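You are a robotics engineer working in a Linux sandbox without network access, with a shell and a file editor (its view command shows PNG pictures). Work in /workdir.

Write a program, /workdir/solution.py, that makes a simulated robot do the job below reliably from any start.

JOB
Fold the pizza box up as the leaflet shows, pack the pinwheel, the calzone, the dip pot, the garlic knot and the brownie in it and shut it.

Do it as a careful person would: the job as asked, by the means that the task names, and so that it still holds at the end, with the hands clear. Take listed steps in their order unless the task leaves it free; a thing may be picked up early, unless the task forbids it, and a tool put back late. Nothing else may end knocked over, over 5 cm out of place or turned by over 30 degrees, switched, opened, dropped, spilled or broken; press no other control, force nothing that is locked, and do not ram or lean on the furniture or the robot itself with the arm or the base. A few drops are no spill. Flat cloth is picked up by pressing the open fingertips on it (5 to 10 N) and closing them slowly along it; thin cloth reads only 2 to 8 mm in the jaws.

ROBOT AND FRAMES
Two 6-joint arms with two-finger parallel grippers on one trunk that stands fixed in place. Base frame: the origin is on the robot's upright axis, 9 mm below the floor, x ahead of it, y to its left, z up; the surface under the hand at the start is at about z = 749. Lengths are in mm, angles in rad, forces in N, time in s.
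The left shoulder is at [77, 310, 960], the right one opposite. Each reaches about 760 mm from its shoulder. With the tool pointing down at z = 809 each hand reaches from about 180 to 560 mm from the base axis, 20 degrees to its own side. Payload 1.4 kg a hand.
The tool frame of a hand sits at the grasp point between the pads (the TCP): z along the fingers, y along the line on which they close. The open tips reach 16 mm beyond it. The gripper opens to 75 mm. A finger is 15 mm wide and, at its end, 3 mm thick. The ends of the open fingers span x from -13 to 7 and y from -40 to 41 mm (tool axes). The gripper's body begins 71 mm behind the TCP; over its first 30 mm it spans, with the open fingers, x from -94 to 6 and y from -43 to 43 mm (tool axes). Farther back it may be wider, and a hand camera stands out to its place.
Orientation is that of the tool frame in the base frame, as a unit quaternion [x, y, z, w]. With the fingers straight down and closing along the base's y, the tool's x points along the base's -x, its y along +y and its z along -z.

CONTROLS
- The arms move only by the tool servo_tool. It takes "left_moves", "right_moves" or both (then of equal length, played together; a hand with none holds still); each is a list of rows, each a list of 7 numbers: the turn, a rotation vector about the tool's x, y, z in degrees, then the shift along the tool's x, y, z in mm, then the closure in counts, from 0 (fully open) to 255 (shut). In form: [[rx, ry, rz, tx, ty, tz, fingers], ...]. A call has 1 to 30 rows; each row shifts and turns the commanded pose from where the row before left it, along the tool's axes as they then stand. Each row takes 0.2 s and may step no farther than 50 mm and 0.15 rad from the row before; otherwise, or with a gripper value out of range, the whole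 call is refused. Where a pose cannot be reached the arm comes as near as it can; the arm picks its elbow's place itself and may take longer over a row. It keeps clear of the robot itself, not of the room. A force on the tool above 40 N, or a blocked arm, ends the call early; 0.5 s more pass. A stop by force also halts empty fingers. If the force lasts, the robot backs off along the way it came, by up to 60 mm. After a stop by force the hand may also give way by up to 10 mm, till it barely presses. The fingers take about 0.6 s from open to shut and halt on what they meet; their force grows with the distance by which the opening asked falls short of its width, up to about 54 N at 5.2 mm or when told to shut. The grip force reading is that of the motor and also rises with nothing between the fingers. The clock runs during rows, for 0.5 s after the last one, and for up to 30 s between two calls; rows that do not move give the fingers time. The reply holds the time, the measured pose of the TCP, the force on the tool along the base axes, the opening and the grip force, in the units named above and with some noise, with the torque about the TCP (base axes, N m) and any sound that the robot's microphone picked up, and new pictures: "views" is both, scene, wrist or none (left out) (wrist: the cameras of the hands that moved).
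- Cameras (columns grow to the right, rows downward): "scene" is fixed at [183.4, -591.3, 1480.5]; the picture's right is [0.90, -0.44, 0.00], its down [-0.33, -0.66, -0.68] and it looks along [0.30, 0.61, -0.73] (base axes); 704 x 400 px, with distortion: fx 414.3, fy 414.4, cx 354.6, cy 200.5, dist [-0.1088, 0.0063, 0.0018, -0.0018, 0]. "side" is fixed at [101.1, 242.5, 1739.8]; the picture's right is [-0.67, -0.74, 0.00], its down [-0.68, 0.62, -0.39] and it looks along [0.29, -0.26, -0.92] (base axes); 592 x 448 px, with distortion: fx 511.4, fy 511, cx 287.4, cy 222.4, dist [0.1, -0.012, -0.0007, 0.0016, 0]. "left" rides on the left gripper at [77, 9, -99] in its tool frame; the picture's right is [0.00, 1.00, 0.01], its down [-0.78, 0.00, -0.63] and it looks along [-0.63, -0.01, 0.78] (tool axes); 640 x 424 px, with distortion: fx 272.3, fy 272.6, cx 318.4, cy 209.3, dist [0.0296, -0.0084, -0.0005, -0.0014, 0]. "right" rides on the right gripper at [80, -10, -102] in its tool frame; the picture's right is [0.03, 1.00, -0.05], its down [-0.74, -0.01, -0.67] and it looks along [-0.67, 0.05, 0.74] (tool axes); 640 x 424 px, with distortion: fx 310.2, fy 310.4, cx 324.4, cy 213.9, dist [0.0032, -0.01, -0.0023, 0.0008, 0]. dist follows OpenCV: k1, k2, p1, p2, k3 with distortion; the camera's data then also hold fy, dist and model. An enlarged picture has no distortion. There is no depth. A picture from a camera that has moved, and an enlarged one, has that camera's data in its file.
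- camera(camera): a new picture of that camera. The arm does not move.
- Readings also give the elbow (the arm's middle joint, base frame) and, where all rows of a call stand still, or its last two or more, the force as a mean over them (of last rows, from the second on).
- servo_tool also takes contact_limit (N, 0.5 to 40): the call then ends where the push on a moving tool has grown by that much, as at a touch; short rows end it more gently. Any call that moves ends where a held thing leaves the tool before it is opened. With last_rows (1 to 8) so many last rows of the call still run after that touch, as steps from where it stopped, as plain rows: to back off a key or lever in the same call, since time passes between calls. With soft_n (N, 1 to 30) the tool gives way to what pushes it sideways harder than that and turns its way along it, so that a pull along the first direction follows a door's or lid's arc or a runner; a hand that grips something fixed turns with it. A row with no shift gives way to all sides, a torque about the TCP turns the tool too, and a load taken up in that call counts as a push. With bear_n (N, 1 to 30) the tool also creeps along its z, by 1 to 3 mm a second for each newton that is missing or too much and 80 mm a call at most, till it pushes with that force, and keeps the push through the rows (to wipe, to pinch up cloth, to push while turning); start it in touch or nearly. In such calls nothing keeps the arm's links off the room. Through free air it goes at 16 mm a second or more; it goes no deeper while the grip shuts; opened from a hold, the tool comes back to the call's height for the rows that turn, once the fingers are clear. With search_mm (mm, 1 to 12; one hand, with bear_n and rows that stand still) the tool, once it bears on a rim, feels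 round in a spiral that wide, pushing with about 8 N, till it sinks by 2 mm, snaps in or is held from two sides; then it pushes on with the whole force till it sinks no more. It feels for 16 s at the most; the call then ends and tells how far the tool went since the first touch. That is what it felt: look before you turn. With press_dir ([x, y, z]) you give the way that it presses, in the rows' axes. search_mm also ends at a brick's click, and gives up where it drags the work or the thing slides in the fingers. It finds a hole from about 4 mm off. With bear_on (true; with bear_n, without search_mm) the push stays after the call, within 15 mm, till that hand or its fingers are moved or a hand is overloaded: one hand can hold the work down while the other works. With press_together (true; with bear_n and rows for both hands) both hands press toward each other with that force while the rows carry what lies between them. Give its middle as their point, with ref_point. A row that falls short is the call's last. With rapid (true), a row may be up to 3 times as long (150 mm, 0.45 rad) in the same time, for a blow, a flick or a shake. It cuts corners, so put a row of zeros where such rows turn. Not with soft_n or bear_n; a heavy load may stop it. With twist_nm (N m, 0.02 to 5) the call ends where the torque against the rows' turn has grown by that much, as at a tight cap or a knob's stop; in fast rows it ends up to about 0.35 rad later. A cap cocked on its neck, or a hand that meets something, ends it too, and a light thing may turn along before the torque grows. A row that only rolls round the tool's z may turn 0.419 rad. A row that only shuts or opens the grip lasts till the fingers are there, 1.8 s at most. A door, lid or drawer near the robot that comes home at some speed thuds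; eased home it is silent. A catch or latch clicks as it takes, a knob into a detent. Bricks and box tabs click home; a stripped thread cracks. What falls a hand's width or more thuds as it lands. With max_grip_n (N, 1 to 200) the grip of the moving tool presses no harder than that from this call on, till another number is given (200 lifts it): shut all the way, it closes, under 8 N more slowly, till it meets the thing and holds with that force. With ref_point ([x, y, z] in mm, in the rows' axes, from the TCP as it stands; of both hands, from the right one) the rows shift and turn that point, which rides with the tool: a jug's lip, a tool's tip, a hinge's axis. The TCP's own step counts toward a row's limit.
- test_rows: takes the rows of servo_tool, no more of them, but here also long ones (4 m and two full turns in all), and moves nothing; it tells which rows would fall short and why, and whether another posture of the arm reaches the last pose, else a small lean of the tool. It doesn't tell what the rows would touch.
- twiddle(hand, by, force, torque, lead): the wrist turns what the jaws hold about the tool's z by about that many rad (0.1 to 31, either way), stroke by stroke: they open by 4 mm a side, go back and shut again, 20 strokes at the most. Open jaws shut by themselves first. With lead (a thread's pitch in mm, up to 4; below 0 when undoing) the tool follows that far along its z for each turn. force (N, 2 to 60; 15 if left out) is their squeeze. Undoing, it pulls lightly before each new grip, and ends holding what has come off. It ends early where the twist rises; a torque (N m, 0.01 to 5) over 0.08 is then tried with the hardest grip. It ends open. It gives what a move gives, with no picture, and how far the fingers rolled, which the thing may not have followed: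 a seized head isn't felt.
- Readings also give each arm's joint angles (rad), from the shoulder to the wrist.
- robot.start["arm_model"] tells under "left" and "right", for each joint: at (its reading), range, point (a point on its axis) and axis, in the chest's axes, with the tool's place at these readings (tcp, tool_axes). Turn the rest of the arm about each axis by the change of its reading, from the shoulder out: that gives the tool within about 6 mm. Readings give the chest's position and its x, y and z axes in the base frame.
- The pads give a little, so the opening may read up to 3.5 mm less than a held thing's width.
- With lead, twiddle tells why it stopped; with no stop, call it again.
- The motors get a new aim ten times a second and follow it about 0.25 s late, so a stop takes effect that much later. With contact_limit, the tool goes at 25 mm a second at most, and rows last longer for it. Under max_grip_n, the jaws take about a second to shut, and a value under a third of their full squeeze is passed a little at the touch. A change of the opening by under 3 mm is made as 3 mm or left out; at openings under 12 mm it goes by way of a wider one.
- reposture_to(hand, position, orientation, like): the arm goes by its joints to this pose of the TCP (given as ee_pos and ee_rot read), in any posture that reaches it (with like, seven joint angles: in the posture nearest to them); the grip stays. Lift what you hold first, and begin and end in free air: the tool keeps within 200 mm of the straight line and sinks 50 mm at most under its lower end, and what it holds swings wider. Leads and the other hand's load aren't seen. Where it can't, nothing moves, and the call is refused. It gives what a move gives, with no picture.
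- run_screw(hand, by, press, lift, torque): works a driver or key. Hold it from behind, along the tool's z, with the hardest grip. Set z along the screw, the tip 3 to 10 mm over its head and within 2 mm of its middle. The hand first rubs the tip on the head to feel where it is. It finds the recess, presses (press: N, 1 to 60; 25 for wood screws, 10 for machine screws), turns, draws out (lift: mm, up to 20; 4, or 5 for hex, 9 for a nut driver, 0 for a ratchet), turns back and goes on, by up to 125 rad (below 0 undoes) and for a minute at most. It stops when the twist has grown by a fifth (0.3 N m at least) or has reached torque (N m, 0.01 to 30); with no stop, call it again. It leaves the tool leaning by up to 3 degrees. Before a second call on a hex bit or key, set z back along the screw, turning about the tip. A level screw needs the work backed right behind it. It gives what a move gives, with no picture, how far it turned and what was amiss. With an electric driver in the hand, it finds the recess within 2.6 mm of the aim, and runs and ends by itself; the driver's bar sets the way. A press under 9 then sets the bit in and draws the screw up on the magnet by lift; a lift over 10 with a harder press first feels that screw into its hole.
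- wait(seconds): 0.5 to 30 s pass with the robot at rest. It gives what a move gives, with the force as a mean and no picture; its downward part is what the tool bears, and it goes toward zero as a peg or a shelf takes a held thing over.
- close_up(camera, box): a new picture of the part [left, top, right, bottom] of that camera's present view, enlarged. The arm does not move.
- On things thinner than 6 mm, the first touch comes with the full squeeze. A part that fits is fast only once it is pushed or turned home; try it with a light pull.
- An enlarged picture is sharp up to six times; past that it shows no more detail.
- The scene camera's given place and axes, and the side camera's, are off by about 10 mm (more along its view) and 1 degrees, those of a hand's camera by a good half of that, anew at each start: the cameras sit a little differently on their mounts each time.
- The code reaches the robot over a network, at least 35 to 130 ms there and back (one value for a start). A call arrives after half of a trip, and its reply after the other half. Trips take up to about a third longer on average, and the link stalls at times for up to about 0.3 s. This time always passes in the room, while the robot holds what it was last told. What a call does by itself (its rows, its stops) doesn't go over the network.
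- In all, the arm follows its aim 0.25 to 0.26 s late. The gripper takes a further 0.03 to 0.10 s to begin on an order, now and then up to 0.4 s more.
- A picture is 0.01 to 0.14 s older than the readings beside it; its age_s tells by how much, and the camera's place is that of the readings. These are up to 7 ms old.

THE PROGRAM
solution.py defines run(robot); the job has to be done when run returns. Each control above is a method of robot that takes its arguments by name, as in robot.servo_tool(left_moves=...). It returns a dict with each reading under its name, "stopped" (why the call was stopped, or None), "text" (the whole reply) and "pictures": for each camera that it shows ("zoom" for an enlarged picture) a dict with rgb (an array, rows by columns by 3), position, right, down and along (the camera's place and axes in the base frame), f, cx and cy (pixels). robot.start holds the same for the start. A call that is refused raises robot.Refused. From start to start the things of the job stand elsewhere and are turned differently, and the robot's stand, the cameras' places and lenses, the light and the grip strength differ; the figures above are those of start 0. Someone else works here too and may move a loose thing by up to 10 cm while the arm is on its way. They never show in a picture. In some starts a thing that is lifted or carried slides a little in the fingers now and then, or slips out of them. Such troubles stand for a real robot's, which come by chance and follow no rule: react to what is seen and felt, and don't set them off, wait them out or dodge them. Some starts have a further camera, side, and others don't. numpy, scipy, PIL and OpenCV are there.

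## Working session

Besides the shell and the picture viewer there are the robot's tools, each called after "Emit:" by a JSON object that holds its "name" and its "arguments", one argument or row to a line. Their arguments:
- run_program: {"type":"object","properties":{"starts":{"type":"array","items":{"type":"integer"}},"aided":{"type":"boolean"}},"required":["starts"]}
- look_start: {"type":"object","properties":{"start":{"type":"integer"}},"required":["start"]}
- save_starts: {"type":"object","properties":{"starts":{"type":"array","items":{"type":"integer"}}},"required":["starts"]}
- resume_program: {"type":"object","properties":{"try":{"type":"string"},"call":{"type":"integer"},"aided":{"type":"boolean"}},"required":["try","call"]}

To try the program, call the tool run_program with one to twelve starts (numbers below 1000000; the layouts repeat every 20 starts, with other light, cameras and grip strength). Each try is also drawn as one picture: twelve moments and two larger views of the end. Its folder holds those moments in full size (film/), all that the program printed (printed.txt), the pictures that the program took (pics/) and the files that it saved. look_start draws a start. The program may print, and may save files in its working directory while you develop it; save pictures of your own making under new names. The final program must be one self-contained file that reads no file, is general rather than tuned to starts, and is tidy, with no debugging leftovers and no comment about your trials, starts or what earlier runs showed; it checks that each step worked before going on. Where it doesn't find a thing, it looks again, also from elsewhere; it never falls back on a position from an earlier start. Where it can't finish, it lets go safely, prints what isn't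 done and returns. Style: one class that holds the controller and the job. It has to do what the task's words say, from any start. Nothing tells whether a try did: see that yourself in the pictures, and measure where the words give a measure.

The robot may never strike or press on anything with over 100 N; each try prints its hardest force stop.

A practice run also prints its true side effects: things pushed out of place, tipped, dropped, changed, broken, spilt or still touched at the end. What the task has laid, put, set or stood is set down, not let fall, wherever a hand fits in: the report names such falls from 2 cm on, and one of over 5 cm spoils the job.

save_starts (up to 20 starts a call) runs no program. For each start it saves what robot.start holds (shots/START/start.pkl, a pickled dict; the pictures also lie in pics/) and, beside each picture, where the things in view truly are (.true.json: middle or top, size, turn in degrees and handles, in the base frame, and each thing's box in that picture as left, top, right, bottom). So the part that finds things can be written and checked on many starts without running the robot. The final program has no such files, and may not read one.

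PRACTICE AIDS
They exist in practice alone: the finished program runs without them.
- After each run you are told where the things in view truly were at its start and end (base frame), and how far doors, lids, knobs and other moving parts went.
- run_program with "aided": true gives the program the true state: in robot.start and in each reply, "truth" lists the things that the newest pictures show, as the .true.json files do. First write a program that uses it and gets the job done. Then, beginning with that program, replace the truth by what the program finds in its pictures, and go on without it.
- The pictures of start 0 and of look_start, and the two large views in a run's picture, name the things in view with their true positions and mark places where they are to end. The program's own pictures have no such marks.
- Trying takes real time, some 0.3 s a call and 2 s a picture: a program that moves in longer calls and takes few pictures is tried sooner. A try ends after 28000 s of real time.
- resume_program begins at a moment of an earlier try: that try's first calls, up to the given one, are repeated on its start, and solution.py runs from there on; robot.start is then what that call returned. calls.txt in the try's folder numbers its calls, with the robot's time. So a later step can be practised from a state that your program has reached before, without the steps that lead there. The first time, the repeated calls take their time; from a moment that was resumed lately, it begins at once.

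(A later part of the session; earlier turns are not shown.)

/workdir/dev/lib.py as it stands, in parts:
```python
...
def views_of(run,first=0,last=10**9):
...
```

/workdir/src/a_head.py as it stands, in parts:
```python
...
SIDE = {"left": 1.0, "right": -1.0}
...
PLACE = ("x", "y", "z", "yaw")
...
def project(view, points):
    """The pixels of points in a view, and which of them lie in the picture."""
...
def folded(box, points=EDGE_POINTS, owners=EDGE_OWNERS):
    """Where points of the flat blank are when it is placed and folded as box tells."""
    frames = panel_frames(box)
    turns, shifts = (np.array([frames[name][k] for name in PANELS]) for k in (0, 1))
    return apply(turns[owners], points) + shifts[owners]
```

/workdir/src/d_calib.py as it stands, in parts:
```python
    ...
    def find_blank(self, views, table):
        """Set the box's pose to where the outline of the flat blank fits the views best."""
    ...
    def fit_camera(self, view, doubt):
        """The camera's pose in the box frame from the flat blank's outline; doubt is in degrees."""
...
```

```bash
cd /workdir && cat src/g_job.py
```

```text
    # ------------------------------------------------------------------ making room

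    def margins(self, routine, shapes, places):
        """The room that a routine and these shapes of the box have with the box at each of places."""
        turns, margins = rz(places[:, 3]), np.full(len(places), 99.0)
        normal, edge = self.table_edge
        ends = places[:, None, :3] + np.array([[0, -130, 0], [0, 130, 0]]) @ np.swapaxes(turns, 1, 2)
        margins = np.minimum(margins, np.min(ends @ normal, 1) - edge - 65)
        for shape in shapes:
            margins = np.minimum(margins, self.box_room(shape, places, self.reserved))
        for part in routine:
            for tip, axes, *load in part["stops"][::-1][::1 + len(part["stops"]) // 6]:
                alive = margins > min(-15, margins.max() - 1)
                tips = places[alive, :3] + turns[alive] @ tip
                room = self.room(part["hand"], tips, turns[alive] @ axes, part["opening"], [turns[alive] @ v for v in load])
                margins[alive] = np.minimum(margins[alive], room)
        return margins

    @staticmethod
    def crowding(routine, places):
        """How near the arms come to each other in a routine, with the box at each of places."""
        turns, balls, gaps = rz(places[:, 3]), {}, [np.full(len(places), 99.0)]
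        for part in [*openers(routine).values(), *routine]:
            for tip, axes, *_ in part["stops"][::-1][::1 + len(part["stops"]) // 6]:
                balls[part["hand"]] = arm_balls(part["hand"], places[:, :3] + turns @ tip, turns @ axes, part["opening"])
                if len(balls) == 2:
                    gaps.append([ball_gaps(*pair).min() for pair in zip(*balls.values())])
        return np.min(gaps, 0) + 3

    def box_room(self, shape, places, arms=()):
        """How far the box is from the things round it and from the balls of arms, at each of places."""
        points = folded({**shape, **dict.fromkeys(PLACE, 0.0)}, HULL_POINTS, HULL_OWNERS)
        points = places[:, None, :3] + points @ np.swapaxes(rz(places[:, 3]), 1, 2)
        balls = np.dstack([points, np.zeros(points.shape[:2])])
        gaps = [block_gaps(balls, block) for block in self.blocks.values()] + [ball_gaps(balls, arm) - 8 for arm in arms]
        return np.min([*gaps, 530 - np.abs(points[..., 1])], (0, 2))

    def margin(self, routine, shapes=()):
        """The room that a routine has with the box where it stands."""
        here = np.array([[self.box[k] for k in PLACE]])
        return min(self.margins(routine, shapes, here)[0], self.crowding(routine, here)[0])

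    def better_place(self, routines, forms):
        """A place that gives one of the routines and these forms of the box room for little effort.

        The result is that room, the effort, and what to call to move the box there.
        """
        here, handles = np.array([[self.box[k] for k in PLACE]]), self.handles()
        grips = [gripping(*handle) for handle in handles] or [sliding(0), sliding(55)]
        shifts = np.r_[0 * here, self.random.normal(0, [50, 140, 0, 14], (3000, 4)), self.random.normal(0, [15, 30, 0, 4], (500, 4))]
        for last in (False, True):
            carrying = np.array([self.margins(grip, [], here + shifts).clip(max=self.margins(grip, [], here)) for grip in grips])
            on_the_way = np.min([self.box_room(self.box, here + shifts * k) for k in (0.2, 0.4, 0.6, 0.8)], 0)
            free = on_the_way > min(5, self.box_room(self.box, here)[0] - 1)
            free &= carrying.max(0) > min(2, carrying.max() - 1)
            shifts, carrying = shifts[free], carrying[:, free]
            there = np.array([self.margins(routine, forms, here + shifts) for routine in routines])
            effort = np.linalg.norm(shifts * [1, 1, 0, 3], axis=1) / 25
            few = np.argsort(effort - np.minimum(there.max(0), 20) - 2 * np.minimum(there.max(0), 6))[:150]
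            there = np.minimum(there[:, few], [self.crowding(routine, here + shifts[few]) for routine in routines]).max(0)
            there = np.minimum(there, self.crowding(grips[0], here + shifts[few]))
            order = np.argsort(effort[few] - np.minimum(there, 20) - 2 * np.minimum(there, 6))
            if not last:
                shifts = shifts[few[order[:12]]]
                shifts = np.r_[shifts, np.repeat(shifts, 60, 0) + self.random.normal(0, [10, 20, 0, 3], (60 * len(shifts), 4))]
        best = few[order[0]]
        place, grip = here[0] + shifts[best], carrying[:, best].argmax()
        self.note("move", here[0], "by", shifts[best], there[order[0]], carrying[:, best])
        return there[order[0]], effort[best], partial(self.carry, place, *handles[grip]) if handles else partial(self.slide, place, 55 * grip)

    def arrange(self, options, shapes):
        """Choose one of the routines that options gives; move the box first if none has room."""
        for enough in (6, 4, 2, 0, -4):
            routines, forms = options(), [{**self.box, **shape} for shape in ({}, *shapes)]
            margins = [min(self.margin(routine, forms[1:]), 25) for routine in routines]
            self.note("margins", margins)
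            if max(margins) >= enough:
                return routines[np.argmax(margins)]
            room, _, move_there = self.better_place(routines, forms)
            if room > max(margins) + 2:
                move_there()
                self.observe()
        raise Trouble("there is no room to work on the box")

    def slide(self, place, x):
        """Slide the open blank to a place under the shut fingertips of both hands."""
        start, routine = np.array([self.box[k] for k in PLACE]), sliding(x, 8)
        self.begin(routine)
        ways = {hand: [] for hand in SIDE}
        for values in np.linspace(start, place, 6):
            self.box.update(zip(PLACE, values))
            for part in routine:
                ways[part["hand"]].append(self.placed(part["stops"])[-1])
        goals = {hand: way[-1][0] for hand, way in ways.items()}
        for _ in range(10):
            self.play({hand: self.track(hand, way, 12, 2) for hand, way in ways.items()})
            misses = {hand: (goals[hand] - self.pose(hand)[0]) * [1, 1, 0] for hand in SIDE}
            self.note("   insist", np.int32(np.r_[misses["left"][:2], misses["right"][:2]]))
            if max(map(np.linalg.norm, misses.values())) < 5:
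                break
            ways = {hand: [(way[-1][0] + capped(1.5 * misses[hand], 14), *way[-1][1:])] for hand, way in ways.items()}
        ends = {hand: self.pose(hand) for hand in SIDE}
        self.play({hand: self.track(hand, [(tip, axes, -8 * UP, NONE), (tip, axes), (tip + 90 * UP, axes)], 20, 0)
                   for hand, (tip, axes) in ends.items()})

    def carry(self, place, hand, point, axes):
        """Carry the box to a place by a wall."""
        start = np.array([self.box[k] for k in PLACE])
        self.park(OTHER[hand])
        self.begin(gripping(hand, point, axes))
        way = []
        for values in np.linspace(start, place, 5):
            self.box.update(zip(PLACE, values))
            way += self.placed([stop(point + 3 * UP, axes)])
        self.move(hand, *way, step=12, rest=1)
        self.insist(hand, way[-1:] * 3, 12, 15)
        self.perform(releasing(hand, point, axes))

    def handles(self):
        """The grips by which the box can be carried as it is now."""
        if locked(self.box):
            return [("right", FRONT_GRIP, leaning(0))]
        return [(hand, np.array([97.5 * out, 0, 28]), outward(hand, -10)) for hand in SIDE
                for name, out in (("far side", 1), ("near side", -1)) if self.box[name] > 70]

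    def begin(self, routine):
        """Go to the start of a routine and perform it, unless the box has been moved meanwhile."""
        self.approach(routine)
        self.confirm_box()
        self.perform(routine)

    # ------------------------------------------------------------------ folding

    @contextmanager
    def attempt(self, *guesses):
        """Try something that may leave the box in one of the guessed shapes; let go if it fails; then look."""
        try:
            yield
        except Trouble as trouble:
            self.note("TROUBLE", trouble)
            self.let_go()
        self.observe(*guesses)

    def crease(self, name, options, top, wanted, passable, shapes=()):
        """Bend a panel to top, and then as much farther as it takes for it to stay at the angle wanted."""
        for attempt in range(TRIES):
            if self.box[name] >= ((wanted + passable) / 2 if attempt < 2 else passable):
                return
            self.note("AGAIN" if attempt else "first", name, self.box[name], top)
            with self.attempt({name: wanted}):
                self.begin(self.arrange(lambda: options(top), shapes))
            if self.box[name] > wanted - 25:
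                top += np.clip(1.2 * (wanted - self.box[name]), 0, 10)
        if self.box[name] < passable:
            raise Trouble(f"the {name} does not stay folded")

    def fold_sides(self):
        def pinches(name):
            return [pinch_side(hand, name, self.box) for hand in SIDE]

        for name in sorted(("far side", "near side"), key=lambda name: -min(6, max(map(self.margin, pinches(name))))):
            self.crease(name, lambda _: pinches(name), 0, 24, 17)
            self.crease(name, lambda top: [fold_side(hand, name, self.box, top) for hand in SIDE], 147, 88, 80)
            self.mark(name)

    def fold_ears(self, names=("far back ear", "near back ear", "near front ear", "far front ear")):
        for name in names:
            self.crease(name, lambda top: [fold_ear(name, self.box, top)], 159, *((88, 81) if "back" in name else (87, 72)))
            self.mark(name)

    def press_tabs(self):
        """Squeeze the rolled front wall low down and lean the hand over, till both tabs have clicked."""
        foot = np.array([0, -98, 9])
        for farthest in (-15, -20, -20):
            self.perform([act("right", 34, *[stop(foot + 2 * ALONG, leaning(0))] * 4, firm=20), act("right", SHUT, rest=4)])
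            for lean in range(-5, farthest - 1, -5):
                self.perform([act("right", SHUT, stop(foot, leaning(lean)), rest=1)])
                if self.heard.count("click") > 1:
                    break
            self.move("right", self.pose("right"))
            if self.heard.count("click") > 1:
                break
        self.perform([act("right", 40, *(stop(foot + z * UP, leaning(-5)) for z in (3, 3, 80)), step=20)])

    def lock_front(self):
        for attempt in range(TRIES):
            if not locked(self.box):
                self.heard = ""
            self.crease("front wall", lambda _: [raise_front(wall) for wall in (-1, 1)], 0, 36, 28)
            self.mark("front up")
            with self.attempt(LOCKED, CURLED):
                routine = self.arrange(lambda: [roll_front(wall, self.box) for wall in (-1, 1)], [])
                self.begin(routine[:-2])
                self.press_tabs()
                self.perform(routine[-2:])
            if locked(self.box) and (self.heard.count("click") > 1 or attempt > 1):
                return
        raise Trouble("the front wall does not lock")

    def lid_edge_folds(self, name, top):
        """The ways to fold a wing or the flap; a flat one may be started with a grip that cannot go all the way."""
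        grips = [(top, 12), (top, 22), (top, 32)] + [(80, -8)] * int(self.box[name] < 20)
        return [held(fold_lid_edge(name, self.box, *grip)) for grip in grips]

    def fold_lid(self, slope=30):
        """Raise the back wall to about slope with the lid in line, and fold the wings and the flap."""
        raised = [{"back wall": angle, "lid": 8} for angle in (15, 30, 50, 70, 90)]
        if self.box["back wall"] < slope / 2:
            self.fold_ears(("far back ear", "near back ear"))
        if self.box["lid"] > 20:
            with self.attempt(raised[1]):
                self.begin(self.arrange(lambda: [way for name in WINGS for way in self.lid_edge_folds(name, 150)], raised))
        self.crease("back wall", lambda _: [raise_lid(self.box, x) for x in (30, -30)], 90, slope, slope - 8, raised)
        self.mark("raised")
        for name in WINGS:
            self.crease(name, partial(self.lid_edge_folds, name), 157, 89, 83)
        self.crease("flap", partial(self.lid_edge_folds, "flap"), 118, 67, 45)
        self.mark("flap")

    # ------------------------------------------------------------------ packing

    def packed(self, name):
        return name in self.food and np.max(np.abs(self.local(self.food[name][:3])[:2])) < 80

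    def elbow_room(self, name, hand, tips, axes, width, panels=PANELS):
        """How far the hand and its arm are from the table, panels of the box and all the food but name."""
        balls, frames = arm_balls(hand, tips, axes, width)[..., :-UPPER_ARM, :], panel_frames(self.box)
        body = balls[..., 2 * len(FINGER_BALLS):, :]
        body[..., 3] += 6
        gaps = [panel_gaps(balls, frames, panel).min(-1) for panel in panels if panel != "base"]
        gaps += [ball_gaps(balls, food_balls(other, piece)).min(-1) for other, piece in self.food.items() if other != name]
        return np.min([*gaps, np.min(body[..., 2] - body[..., 3], -1) - self.box["z"] - 4], 0)

    def grip_width(self, name):
        return np.ptp(FOOD[name][:, 1]) * self.food[name][4]

    def grip_point(self, name, axes):
        """Where the fingertips go: low on the piece, but with their lower corner clear of the tray's rim."""
        return self.food[name][:3] + (6 + 5 * np.abs(axes[..., 2, :1])) * UP + (axes @ [2, 0, 6]) * [1, 1, 0]

    def grips(self, name, panels=PANELS):
        """The ways to take a piece of food past these panels, the best first: merit, hand, heading and pitch."""
        headings, period, grips = np.arange(0, 360, 4.0), SYMMETRY.get(name, 1), []
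        askew = np.abs((headings - self.food[name][3] + period / 2) % period - period / 2)
        opening = min(OPEN, self.grip_width(name) + 22)
        for hand, pitch in product(SIDE, (-5, -18, -28, -36, -44, -50)):
            axes = facing(headings, pitch)
            tips = [self.grip_point(name, axes) + back * retreat(axes) for back in (0, 20, 45, 75)]
            gaps = np.min([self.room(hand, tip, axes, opening, apart=("tray", "food")) for tip in tips[::3]]
                          + [self.elbow_room(name, hand, tip, axes, opening, panels) for tip in tips], 0)
            merits = np.minimum(gaps, 14) + 6 * np.minimum(gaps - 4, 0) - askew * period / 270 + pitch / 5
            grips.append((merits.max(), hand, headings[merits.argmax()], pitch))
        return sorted(grips, reverse=True)

    def make_way(self, name):
        """Move the box where that gives a much better way to take a piece of food to it."""
        now = max(merit + 6 * min(self.margin(reaching(hand)), 0) for merit, hand, _, _ in self.grips(name))
        best, move_there, unhindered = now + 4, None, self.grips(name, ())
        for hand in SIDE:
            for merit, _, heading, pitch in [grip for grip in unhindered if grip[1] == hand][:3:2]:
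                if merit > best:
                    axes = facing(heading, pitch)
                    tips = [self.grip_point(name, axes) + back * retreat(axes) for back in (0, 75)]
                    self.reserved = [arm_balls(hand, tip, axes, OPEN) for tip in tips]
                    room, effort, move = self.better_place([reaching(hand)], [self.box])
                    self.reserved = []
                    if merit + 6 * min(room - 6, 0) - effort > best:
                        best, move_there = merit + 6 * min(room - 6, 0) - effort, move
        self.note("  way", now, best)
        if move_there:
            packed = {other: (self.local(self.food[other][:3]), self.food[other][3] - self.box["yaw"])
                      for other in filter(self.packed, FOOD)}
            with self.attempt():
                move_there()
            for other, (place, yaw) in packed.items():
                self.food[other][:4] = *self.at(*place), yaw + self.box["yaw"]

    def best_place(self, name, hand, heading, pitch):
        """The pose that sets a piece down as far toward a free corner of the box as there is room, and its merit."""
        x, y, turn = np.mgrid[-64:65:4.0, -64:65:4.0, 0:360:15.0].reshape(3, -1)
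        turn += (self.box["yaw"] - heading) % 15
        piece, period = self.food[name], SYMMETRY.get(name, 1)
        yaw = heading + np.round((piece[3] - heading) / period) * period
        spots = np.c_[x, y, np.full(len(x), CARD)] @ rz(self.box["yaw"]).T + self.at(0, 0, 0)
        pieces = np.c_[spots, yaw + turn, np.full(len(x), piece[4])]
        extent = np.abs(self.local(food_points(name, pieces))[..., :2] - [0, 4]).max(1)
        gaps = np.min([86, 84] - extent, 1)
        for other in self.food.keys() - {name}:
            gaps = np.minimum(gaps, ball_gaps(food_balls(name, pieces), food_balls(other, self.food[other])).min(1))
        outward_merit = (np.abs(x) + np.abs(y - 4)) / 8 * (sum(map(self.packed, FOOD)) < len(FOOD) - 1)
        few = np.argsort(-2 * np.minimum(gaps, 5) - outward_merit - self.random.uniform(0, 3, len(x)))[:1500]
        axes = facing(heading + turn[few], pitch)
        tips = spots[few] + self.grip_point(name, axes) - piece[:3] + UP
        opening = self.grip_width(name) + 9
        gaps = np.min([gaps[few], self.elbow_room(name, hand, tips, axes, opening),
                       *(self.room(hand, tips + rise * UP, axes, opening) - 2 for rise in (0, 75))], 0)
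        merits = 0.2 * np.minimum(gaps, 12) + np.minimum(gaps - 5, 0) + 5 * np.minimum(gaps - 1, 0) + outward_merit[few]
        best = merits.argmax()
        return merits[best], gaps[best], (tips[best], axes[best]), pieces[few[best]]

    def plan_fetch(self, name):
        """For a piece of food: the grip's merit, the room in the box, the hand, its axes, its last pose, the piece there."""
        plans = []
        for merit, hand, heading, pitch in self.grips(name)[:5]:
            if not plans or merit + 15 > max(plan[0] for plan in plans):
                more, gap, pose, piece = self.best_place(name, hand, heading, pitch)
                plans.append((merit + more, merit, gap, hand, facing(heading, pitch), pose, piece))
                self.note("  plan", name, hand, heading, pitch, merit, more, gap, self.local(piece[:3]))
        return max(plans, key=lambda plan: plan[0])[1:]

    def confirm_food(self, name, hand):
        """Check from where the hand is that a piece of food and those next to it still lie where they were seen."""
        before, place = self.food, self.food[name][:3]
        self.search_food([self.look(hand), self.look("scene", place + ring(130, 0))])
        now, self.food = self.food, before
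        for other, piece in before.items():
            spot = now.get(other, piece + 99 * (other == name))[:3]
            if np.linalg.norm(spot - piece[:3]) > (15 if other == name else 22) and (other == name or np.linalg.norm(spot - place) < 80):
                raise Trouble(f"the {other} has been moved")

    def take(self, name, hand, axes, wary):
        """Close in on a piece of food, grip it gently and lift it; give how much higher than planned it is held."""
        tip = self.grip_point(name, axes)
        self.opening[hand] = min(OPEN, self.grip_width(name) + 22)
        self.swing({OTHER[hand]: self.parking(OTHER[hand]), hand: (tip + 75 * retreat(axes), axes)}, rest=2)
        for distances, corrections in (((58, 40), 0), ((22, 10, 4, 0), 3)):
            if wary:
                self.confirm_food(name, hand)
            self.glide(hand, [tip + distance * retreat(axes) for distance in distances], axes, corrections)
        self.tr("at grip " + name)
        self.opening[hand] = SHUT
        self.move(hand, rest=9, squeeze=GENTLE)
        self.note("  gripped", self.width(hand), self.grip_width(name), self.reading[hand + "_gripper_force"], self.pose(hand)[0] - tip)
        held_at = self.pose(hand)[0]
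        self.glide(hand, [held_at + 3 * UP], axes, 1)
        self.move(hand, rest=5, squeeze=GENTLE)
        self.note("  eased", self.width(hand), self.reading[hand + "_gripper_force"], self.pose(hand)[0] - tip)
        self.move(hand, (tip + 20 * UP, axes), (tip + 30 * UP + 50 * retreat(axes), axes), step=12, squeeze=GENTLE)
        return held_at[2] - tip[2]

    def holds(self, name, hand):
        return self.width(hand) > 0.45 * self.grip_width(name)

    def fetch(self, name, wary):
        """Take a piece of food and set it down in the box."""
        self.mark("fetch " + name)
        self.make_way(name)
        merit, gap, hand, axes, (tip, turn), piece = self.plan_fetch(name)
        if merit < (-40 if wary else -70):
            raise Trouble(f"there is no room to take the {name}")
        if gap < -3:
            raise Trouble(f"there is no room for the {name} in the box")
        tip = tip + self.take(name, hand, axes, wary) * UP
        if self.holds(name, hand):
            self.swing({hand: (tip + 75 * UP, turn)}, rest=1, squeeze=GENTLE)
        if not self.holds(name, hand):
            raise Trouble(f"the {name} has slipped from the fingers")
        self.glide(hand, [tip + rise * UP for rise in (58, 42, 22, 10, 2)], turn, 2)
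        self.note("  at place", self.pose(hand)[0] - tip, self.width(hand))
        self.opening[hand] = min(OPEN, max(self.width(hand) + 11, self.grip_width(name) + 5))
        self.move(hand, rest=3)
        self.move(hand, (tip + 75 * UP, turn), step=12, rest=1)
        self.food[name] = piece

    def find_food(self):
        """Look into the box and at the tray, and find every piece of food."""
        middle, axes, half = self.blocks["tray"]
        tray = middle + 9 * UP + np.array([(x, y, 0) for x in (-1, 1) for y in np.linspace(-1, 1, 7)]) * half @ axes.T
        views = self.observe()
        for spread in (1, 1.5, 2):
            views += self.look_around(middle + spread * (tray - middle), 270 + 60 * spread)
            self.search_food(views)
            if len(self.food) == len(FOOD):
                return

    def pack(self):
        tried = []
        for _ in range(3 * len(FOOD)):
            self.find_food()
            waiting = [name for name in FOOD if name in self.food and not self.packed(name) and tried.count(name) < TRIES]
            if not waiting:
                break
            tried.append(waiting[0])
            try:
                self.fetch(waiting[0], tried.count(waiting[0]) < 3)
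            except Trouble as trouble:
                self.note("TROUBLE", trouble)
                self.let_go()
        if not all(map(self.packed, FOOD)):
            raise Trouble("not in the box: " + ", ".join(name for name in FOOD if not self.packed(name)))

    def let_go(self):
        """Take the load off both hands, open them and lift them clear of the box."""
        for hand in SIDE:
            with suppress(Trouble):
                tip, axes = self.pose(hand)
                self.move(hand, (tip, axes), rest=1, squeeze=GENTLE)
                self.opening[hand] = min(OPEN, self.width(hand) + 20)
                self.move(hand, (tip, axes), (tip, axes), (tip + max(self.box["z"] + 110 - tip[2], 0) * UP, axes))
            self.settle(hand)

    # ------------------------------------------------------------------ shutting

    def shut(self):
        self.mark("to shut")
        for _ in range(TRIES):
            if self.box["back wall"] + self.box["lid"] > 177.5:
                return
            if self.box["back wall"] < 40:
                with suppress(Trouble):
                    self.fold_lid(16)
            if self.box["flap"] < 35:
                raise Trouble("the flap is bent back")
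            with self.attempt(CLOSED, *AJAR):
                self.begin(self.arrange(lambda: [shut_lid(self.box)], [{"back wall": 90, "lid": angle} for angle in (0, 45)]))
        raise Trouble("the lid does not stay shut")

    # ------------------------------------------------------------------ the whole job

    def run(self):
        steps = {"find the blank": self.calibrate, "find the tray": self.survey_table,
                 "raise the sides": self.fold_sides, "fold the ears in": self.fold_ears,
                 "lock the front wall": self.lock_front, "fold the lid": self.fold_lid,
                 "pack the food": self.pack, "shut the box": self.shut}
        failures = 0
        while steps and failures < 2:
            name = next(iter(steps))
            try:
                if failures and "tray" in self.blocks:
                    self.observe()
                steps[name]()
                del steps[name]
                failures = 0
            except (Trouble, self.robot.Refused) as trouble:
                print(f"Could not {name}: {trouble}")
                self.let_go()
                failures += 1
        with suppress(Trouble, self.robot.Refused):
            self.park(*SIDE)
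        print("Not done: " + ", ".join(steps) if steps else "The box is folded, packed and shut.")


def run(robot):
    PizzaBoxJob(robot).run()
```

View /workdir/runs/073_start40/pics/003_scene.png

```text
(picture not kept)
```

```bash
cd /workdir && cat src/e_vision.py src/f_track.py
```

```text
    # ------------------------------------------------------------------ looking at the table

    def viewpoint(self, hand, points, distance, other):
        """A free pose on the hand's own side from which its camera sees points past the fingers."""
        count, uniform, middle = 3000, self.random.uniform, points.mean(0)
        axes = facing(uniform(0, 360, count), uniform(-35, 35, count)) @ rx(uniform(-30, 30, count))
        lens, aim = self.camera_pose(hand, NONE, axes, self.errors[hand])
        rays = apply(aim, unit(uniform([-0.4, -0.4, 1], [0.4, -0.1, 1], (count, 3))))
        tips = middle - lens - rays * distance * uniform(0.85, 1.15, (count, 1))
        seen = (points - (tips + lens)[:, None]) @ aim
        u, v = np.abs(seen[..., 0] / seen[..., 2]), seen[..., 1] / seen[..., 2]
        shown = np.mean((u < 0.95) & (v > -0.62) & (v < np.where(u < 0.18, 0.3, np.where(u > 0.6, 0.05, -0.13))), 1)
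        q = inverse(hand, tips, axes)
        scores = shown - 0.6 * rays[:, 2] - 0.05 * np.abs(q - self.joints(hand)).max(1)
        wrists = tips - axes @ (TCP + TIP)
        aside = np.minimum(tips[:, 1] * SIDE[hand], wrists[:, 1] * SIDE[hand]) - middle[1] * SIDE[hand]
        scores -= 9 * (slack(q) < 0.2) + np.clip(100 - aside, 0, 400) / 100
        order = np.argsort(-scores)[:80]
        gaps = self.clearance(hand, tips[order], axes[order], OPEN, other)
        hiding = behind_balls(self.fixed["scene"]["position"], points, arm_balls(hand, tips[order], axes[order], OPEN))
        hidden = np.array([covered(eye, points, *mid_planes(self.box)).mean() for eye in (tips + lens)[order]])
        best = order[np.argmax(scores[order] - 0.5 * hiding.mean(1) - hidden + 0.1 * np.minimum(gaps, 28))]
        return tips[best], axes[best]

    def look_around(self, points, distance):
        """Pictures of points from the cameras of both hands and from the fixed ones."""
        self.opening = {hand: OPEN for hand in SIDE}
        for _ in range(6):
            with suppress(Trouble):
                right = self.viewpoint("right", points, distance, self.parking("left"))
                self.swing({"right": right, "left": self.viewpoint("left", points, distance, right)}, rest=2)
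                break
        for hand in SIDE:
            self.settle(hand)
        return [self.look(hand) for hand in SIDE] + [self.look(name, points) for name in self.fixed]

    def in_sight(self, view, points):
        """The pixels of points, and which of them are in the picture and behind neither an arm nor the box."""
        pixels, inside = project(view, points)
        hidden = covered(view["position"], points.reshape(-1, 3), *mid_planes(self.box)).reshape(inside.shape)
        return pixels, inside & ~hidden & (pick(view["free"], pixels) > 0)

    def bare_table(self, view, grid):
        """For points on the table: from 0 where a view shows card or metal to 1 for wood, and a weight."""
        rgb = cv2.GaussianBlur(view["rgb"].astype(np.float32), (0, 0), 1.0)
        warmth = np.log((rgb[..., 0] + 25) / (rgb[..., 2] + 25))

        def typical(offset):
            pixels, seen = self.in_sight(view, folded(self.box, EDGE_POINTS + offset * EDGE_NORMALS))
            return np.median(sample(warmth, pixels[seen])) if seen.sum() > 30 else 0.0

        card = typical(-12)
        contrast = max(typical(12) - card, 0.001)
        pixels, seen = self.in_sight(view, grid)
        return np.clip((sample(warmth, pixels) - card) / (0.8 * contrast), 0, 1), seen * contrast ** 2

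    def map_table(self, views):
        """Find the tray, the leaflet that stands behind it, and the table's edge."""
        cell = 3.0
        grid = np.moveaxis(np.mgrid[300:900:cell, -600:600:cell, 0:1], 0, -1)[:, :, 0] + self.box["z"] * UP
        plans, weights = np.swapaxes([self.bare_table(view, grid + 3 * UP) for view in views], 0, 1)
        wood = (np.sum(plans * weights, 0) + 0.002) / (np.sum(weights, 0) + 0.003)
        frames, spots = panel_frames(self.box), np.dstack([grid, np.full(wood.shape, 3.0)])
        wood[np.min([panel_gaps(spots, frames, name) for name in PANELS], 0) < 0] = 1
        wood = cv2.GaussianBlur(np.float32(wood), (0, 0), 1.0)

        def step(points, normal):
            inner, outer = (sample(wood.T, (points + side * normal - grid[0, 0]) / cell) for side in (-5, 5))
            return np.mean(outer - inner, -1)

        best, rim = (-np.inf,), np.moveaxis(np.mgrid[-180:181:cell, -270:271:cell, 0:1], 0, -1)[:, :, 0]
        for yaw in np.arange(-36, 36.1, 1.0):
            out = np.max(np.abs(rim @ rz(yaw))[..., :2] - [46, 210], -1)
            pattern = (out > 0) * (out < 15) * 1.0 - (out < 0) * (out > -18)
            _, score, _, (j, i) = cv2.minMaxLoc(cv2.filter2D(wood - 1, -1, np.float32(pattern)))
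            best = max(best, (score, yaw, i, j))
        axes, middle, half = rz(best[1]), grid[best[2:]].copy(), np.array([46.0, 210.0, 30.0])
        for k, reach in ((1, 60), (0, 15)):
            line = np.linspace(-0.8, 0.8, 25)[:, None] * half[1 - k] * axes[:, 1 - k]
            sizes = half[k] + np.arange(-reach, reach + 1)
            lows, highs = (step(middle + line + sizes[:, None, None] * way, way) for way in (-axes[:, k], axes[:, k]))
            pairs = np.add.outer(lows, highs) - (np.abs(np.add.outer(sizes, sizes) - 2 * half[k]) > 22)
            low, high = sizes[list(np.unravel_index(pairs.argmax(), pairs.shape))]
            middle, half[k] = middle + (high - low) / 2 * axes[:, k], (high + low) / 2
        self.blocks.update({"tray": (middle, axes, half - [0, 0, 16]), "food": (middle, axes, half - [10, 10, 0])})
        self.table_edge = (axes[:, 0], np.min(folded(self.box) @ axes[:, 0]))
        line = np.linspace(-220, 220, 45)[:, None] * ALONG
        foot, turn = max(((middle + (half[0] + gap) * axes[:, 0], rz(best[1] + yaw))
                          for gap in range(8, 120, 3) for yaw in range(-20, 21)),
                         key=lambda edge: step(edge[0] + line @ edge[1].T, -edge[1][:, 0]))
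        self.blocks["leaflet"] = (foot + turn @ ry(14) @ [100, 0, 0], turn @ ry(14), np.array([100.0, 330.0, 380.0]))
        self.keep("wood", wood)
        self.note("tray", middle, best[1], half, "leaflet", (foot - middle) @ axes[:, 0] - half[0])

    def survey_table(self):
        """Learn how white card looks in each camera, and where the tray and the food are."""
        strip = np.array([self.at(x, y, 5) for x in (110, 230, 330) for y in range(-200, 401, 100)])
        views = [self.look(name) for name in self.fixed] + self.look_around(strip, 380)
        for view in views:
            pixels, seen = self.in_sight(view, folded(self.box, EDGE_POINTS - 12 * EDGE_NORMALS))
            if seen.sum() > 50:
                self.white[view["name"]] = np.median(pick(view["rgb"], pixels[seen]), 0)
        self.map_table(views[:-len(self.fixed)])
        self.search_food(views[len(self.fixed):])

    def confirm_box(self):
        """Check from where the hands are that the box still stands where it was seen."""
        views = [self.with_edges(self.look(name), self.at(0, 50, 0)) for name in (*SIDE, "scene")]
        shown, due = self.box_match(views, True, self.fit_place(views, True, self.box, 7.5, 1.5))
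        other = self.fit_place(views, True, self.fit_place(views, False, self.box, 42 if shown > 0.3 * due else 105, 7), 6, 1.5)
        self.note("  confirm", int(shown.item()), int(due.item()), int(self.box_match(views, True, other)[0].item()))
        if self.box_match(views, True, other)[0] > 1.2 * shown + 150:
            self.box = other
            raise Trouble("the box has been moved")

    def observe(self, *guesses):
        """Measure where the box stands and how far each panel is folded; look again if part of it does not show."""
        self.guesses, views, unclear = guesses or self.guesses, [], []
        for _ in range(3):
            points = np.concatenate([folded({**self.box, **guess})[::24] for guess in [{}, *self.guesses]])
            views += self.look_around(points, 450 if "base" in unclear else 370)
            unclear = self.track_box(views, 120 if "base" in unclear else 42)
            if not unclear:
                break
            self.note("  unclear", unclear)
        if "base" in unclear:
            raise Trouble("the box is not in view")
        self.guesses = ()
        return views

    # ------------------------------------------------------------------ tracking the box

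    @staticmethod
    def unhidden(view):
        """An image that is 1 where no arm is in the way."""
        mask = np.zeros(view["rgb"].shape[:2], np.float32)
        mask[3:-3, 3:-3] = 1
        for ball in view["arms"]:
            ray = ball[:3] - view["position"]
            if ray @ view["axes"][:, 2] > ball[3] + 20:
                rim = ball[:3] + ball[3] * unit(np.cross(ray, ring(1, 0) @ view["axes"].T))
                pixels, inside = project(view, rim)
                if inside.any():
                    cv2.fillConvexPoly(mask, np.int32(pixels), 0)
        return cv2.erode(mask, np.ones((5, 5)))

    def with_edges(self, view, place):
        """The view with maps of its edges, spread by 5 mm and by 1.3 mm at the distance of place."""
        scale = view["f"] / np.linalg.norm(place - view["position"])
        flutes = cv2.getStructuringElement(cv2.MORPH_ELLIPSE, (2 * int(2.3 * scale + 0.5) + 1,) * 2)
        light = cv2.morphologyEx(view["rgb"].min(2) + np.float32(30), cv2.MORPH_OPEN, flutes)
        light = cv2.GaussianBlur(light, (0, 0), max(0.9 * scale, 0.9))
        slope = np.dstack([cv2.Sobel(light, -1, 1 - k, k) for k in (0, 1)])
        slope -= cv2.GaussianBlur(slope, (0, 0), 4 * max(scale, 1))
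        mask = view["free"]
        strength = np.linalg.norm(slope, axis=2) / cv2.dilate(light, np.ones((7, 7))) * max(scale, 1)
        strength = np.clip(2 * strength - 0.4, 0, 1) * mask
        strength *= cv2.Canny(*cv2.split(np.int16(10 * slope)), 50, 50, L2gradient=True) > 0
        edges, on = np.zeros((*mask.shape, 4), np.float32), strength > 0
        edges[on] = harmonics(-slope[on]) * strength[on, None]
        return {**view, "edges": [np.dstack([cv2.GaussianBlur(edges, (0, 0), s) * np.float32(2.5 * s), mask])
                                  for s in (5 * scale, max(1.3 * scale, 1))]}

    @staticmethod
    def box_match(views, fine, box, panels=PANELS, shifts=NONE[None]):
        """For shapes of the box, each with shifts: how much of the panels' outline (mm) shows, and how much should."""
        turns, origins = mid_planes(box)
        angles = np.stack([np.broadcast_to(box[name], len(turns)) for name in PANELS], 1)
        every = 2 if fine or len(panels) < 2 else 4
        use = np.nonzero(np.isin(OUTLINES[2], [list(PANELS).index(name) for name in panels]))[0][::every]
        use = use[(OUTLINES[3][use] < 0) | (angles.max(0)[np.maximum(OUTLINES[2], OUTLINES[3])[use]] > 50)]
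        flat, normals, owners, beyond = (column[use] for column in OUTLINES)
        faces, outward = turns[..., 2][:, owners], apply(turns[:, owners], normals)
        points = apply(turns[:, owners], flat * [1, 1, 0]) + origins[:, owners] + outward * (beyond >= 0)[:, None]
        tangents = np.cross(faces, outward)
        bent = (angles[:, np.maximum(owners, beyond)] > 50) & (points[..., 2] > box["z"] + 9)
        shown, due = 0.0, 0.0
        for view in views:
            rays, hidden = unit(view["position"] - points), covered(view["position"], points, turns, origins)
            length = 3 * every * ~hidden * np.sqrt(1.001 - np.sum(tangents * rays, -1) ** 2)
            cut = (beyond < 0) & (np.sum(outward * rays, -1) > 0.2)
            for side in (1, -1):
                brinks, facing_eye = points + 1.5 * side * faces, side * np.sum(faces * rays, -1) > 0
                on_top = side * faces[..., 2] > 0.5
                weights = length * np.where(beyond < 0, facing_eye | cut & (brinks[..., 2] > box["z"] + 9), 0.6 * bent * facing_eye * (side < 0))
                along = project(view, brinks + side * tangents)[0] - project(view, brinks)[0]
                pattern = np.float32(harmonics(along[..., ::-1] * [-1, 1]))
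                pattern[..., :2] *= (cut | on_top)[..., None]
                found = pick(view["edges"][fine], project(view, brinks[:, None] + shifts[:, None])[0])
                shown += np.sum(np.minimum(np.einsum("hspk,hpk->hsp", found[..., :4], pattern) / 2, 1) * weights[:, None], -1)
                due += np.sum(found[..., 4] * (weights * (0.4 + 0.6 * (cut | on_top)))[:, None], -1)
        return shown, due

    def fit_place(self, views, fine, box, reach, step):
        """The box shifted by up to reach, and turned, to where it matches best."""
        shifts, yaws = lattice(reach, step), box["yaw"] + np.arange(-reach, reach + 0.01, step) / 3.5
        scores = np.concatenate([self.box_match(views, fine, {**box, "yaw": some}, PANELS, shifts)[0]
                                 for some in np.array_split(yaws, 1 + len(yaws) * len(shifts) // 2000)])
        turn, best = np.unravel_index(scores.argmax(), scores.shape)
        return {**box, "x": box["x"] + shifts[best, 0], "y": box["y"] + shifts[best, 1], "yaw": yaws[turn]}

    def fit_folds(self, views, fine, box, choices):
        """The box with those of the choices of angles, for a panel and perhaps its child, that match best."""
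        possible = np.all([angles > (-50 if "ear" in name else -2 if PANELS[name][0] == "base" else -14)
                           for name, angles in choices.items()], 0)
        choices = {name: np.r_[box[name], angles[possible]] for name, angles in choices.items()}
        shown, due = self.box_match(views, fine, {**box, **choices}, family(next(iter(choices))))
        change = sum(np.abs(angles - box[name]) for name, angles in choices.items())
        best = np.argmax((shown - 0.2 * due)[:, 0] - np.minimum(change / 2, 15))
        return {**box, **{name: angles[best] for name, angles in choices.items()}}

    def aligned(self, view, box):
        """A hand's view with its camera shifted a little, so that the box matches best."""
        shifts = lattice(3.5 * (view["name"] in SIDE), 0.7) @ view["axes"].T
        shown = self.box_match([view], True, box, PANELS, shifts)[0][0]
        return {**view, "position": view["position"] - shifts[np.argmax(shown - 5 * np.sum(shifts ** 2, 1))]}

    def fit_box(self, views, box, reach):
        """The place and shape near those of box that match the views best, and how much outline shows and should."""
        box = self.fit_place(views, False, box, reach, 6)
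        box = self.fit_place(views, True, box, 6, 1.5)
        free = [name for name in family("base")[1:] if not (name in LOCKED and locked(box))]
        for size in (2.0, 1.0, 0.5):
            steps, sharp = size * np.arange(-6, 7), [self.aligned(view, box) for view in views]
            for name in free if box["lid"] < 70 else ("back wall", "lid"):
                child = {"back wall": "lid", "front wall": "wall top"}.get(name)
                if size > 1:
                    box = self.fit_folds(sharp, not child and name != "lid", box, {name: np.arange(-50, 103, 2.0)})
                if child:
                    swing, kink = np.array(list(product(steps / 3, steps[::2]))).T
                    box = self.fit_folds(sharp, True, box, {name: box[name] + swing + kink, child: box[child] - 1.4 * kink})
                else:
                    box = self.fit_folds(sharp, True, box, {name: box[name] + steps})
            box = self.fit_place(sharp + [view for view in views if view["name"] in self.fixed], True, box, 1.5 * size, size / 2)
        return box, *(length.item() for length in self.box_match(sharp, True, box))

    def track_box(self, views, reach):
        """Set the box to the best fit that its guessed shapes lead to; tell what of it does not show as it should."""
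        views = [self.with_edges(view, self.at(0, 50, 20)) for view in views]
        sure = LOCKED if self.heard.count("click") > 1 else {}
        shapes = {tuple({**self.box, **guess, **sure}.items()) for guess in [{}, *self.guesses]}
        fits = [self.fit_box(views, dict(shape), reach) for shape in sorted(shapes)]
        box, shown, due = max(fits, key=lambda fit: fit[1] - 0.3 * fit[2])
        rivals = [fit[0] for fit in fits if fit[1] - 0.3 * fit[2] > shown - 0.3 * due - 50]
        box.update(LOCKED if locked(box) else {})
        self.note("  fits", [(int(fit[1] - 0.3 * fit[2]), int(100 * fit[1] / (fit[2] + 1))) for fit in fits])
        if shown < 0.3 * due + 200:
            return ["base"]
        changed = [name for name in PANELS if abs(box[name] - self.box[name]) > 12 or any(name in guess for guess in self.guesses)]
        self.box, matches = box, {name: self.box_match(views, True, box, family(name)) for name in changed}
        return [name for name, (shown, due) in matches.items()
                if (shown < 0.2 * due + 40 or any(abs(rival[name] - box[name]) > 20 for rival in rivals))
                and not (name in LOCKED and locked(box) or box["lid"] > 70 and name != "lid")]
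```

```bash
cd /workdir && cat > dev/sb.py <<'E'
exec(open('/workdir/dev/lib.py').read())
vs=views_of(sys.argv[1],0,6)
for v in vs:
    if v['name'] in SIDE or v['zoom']: continue
    j=v['job']; s=j.find_blank([v],745.); print(v['name'],s,[j.box[k] for k in PLACE],[ (t['centre'],t['yaw']) for t in v['truth'] if t['name']=='pizza box'])
    shot=j.fit_camera(v,3); print(shot and shot['share'])
    im=cv2.resize(v['rgb'].min(2),None,fx=2,fy=2); im=np.dstack([im]*3)
    for p in project(v,folded(j.box))[0]: cv2.circle(im,tuple(np.int32(p*2+.5)),1,(0,0,255),-1)
    cv2.imwrite(f'/tmp/{v["name"]}.png',im)
E
python3 dev/sb.py 073_start40
```

```text
scene 0.2969824811245533 [np.float64(374.0), np.float64(-100.0), 742.0, np.float64(15.0)] [([368.0, -115.0, 750.0], 14.0)]
None
side 0.6154900002986827 [np.float64(378.0), np.float64(-112.0), 742.0, np.float64(15.0)] [([368.0, -115.0, 750.0], 14.0)]
0.9772403982930299
```

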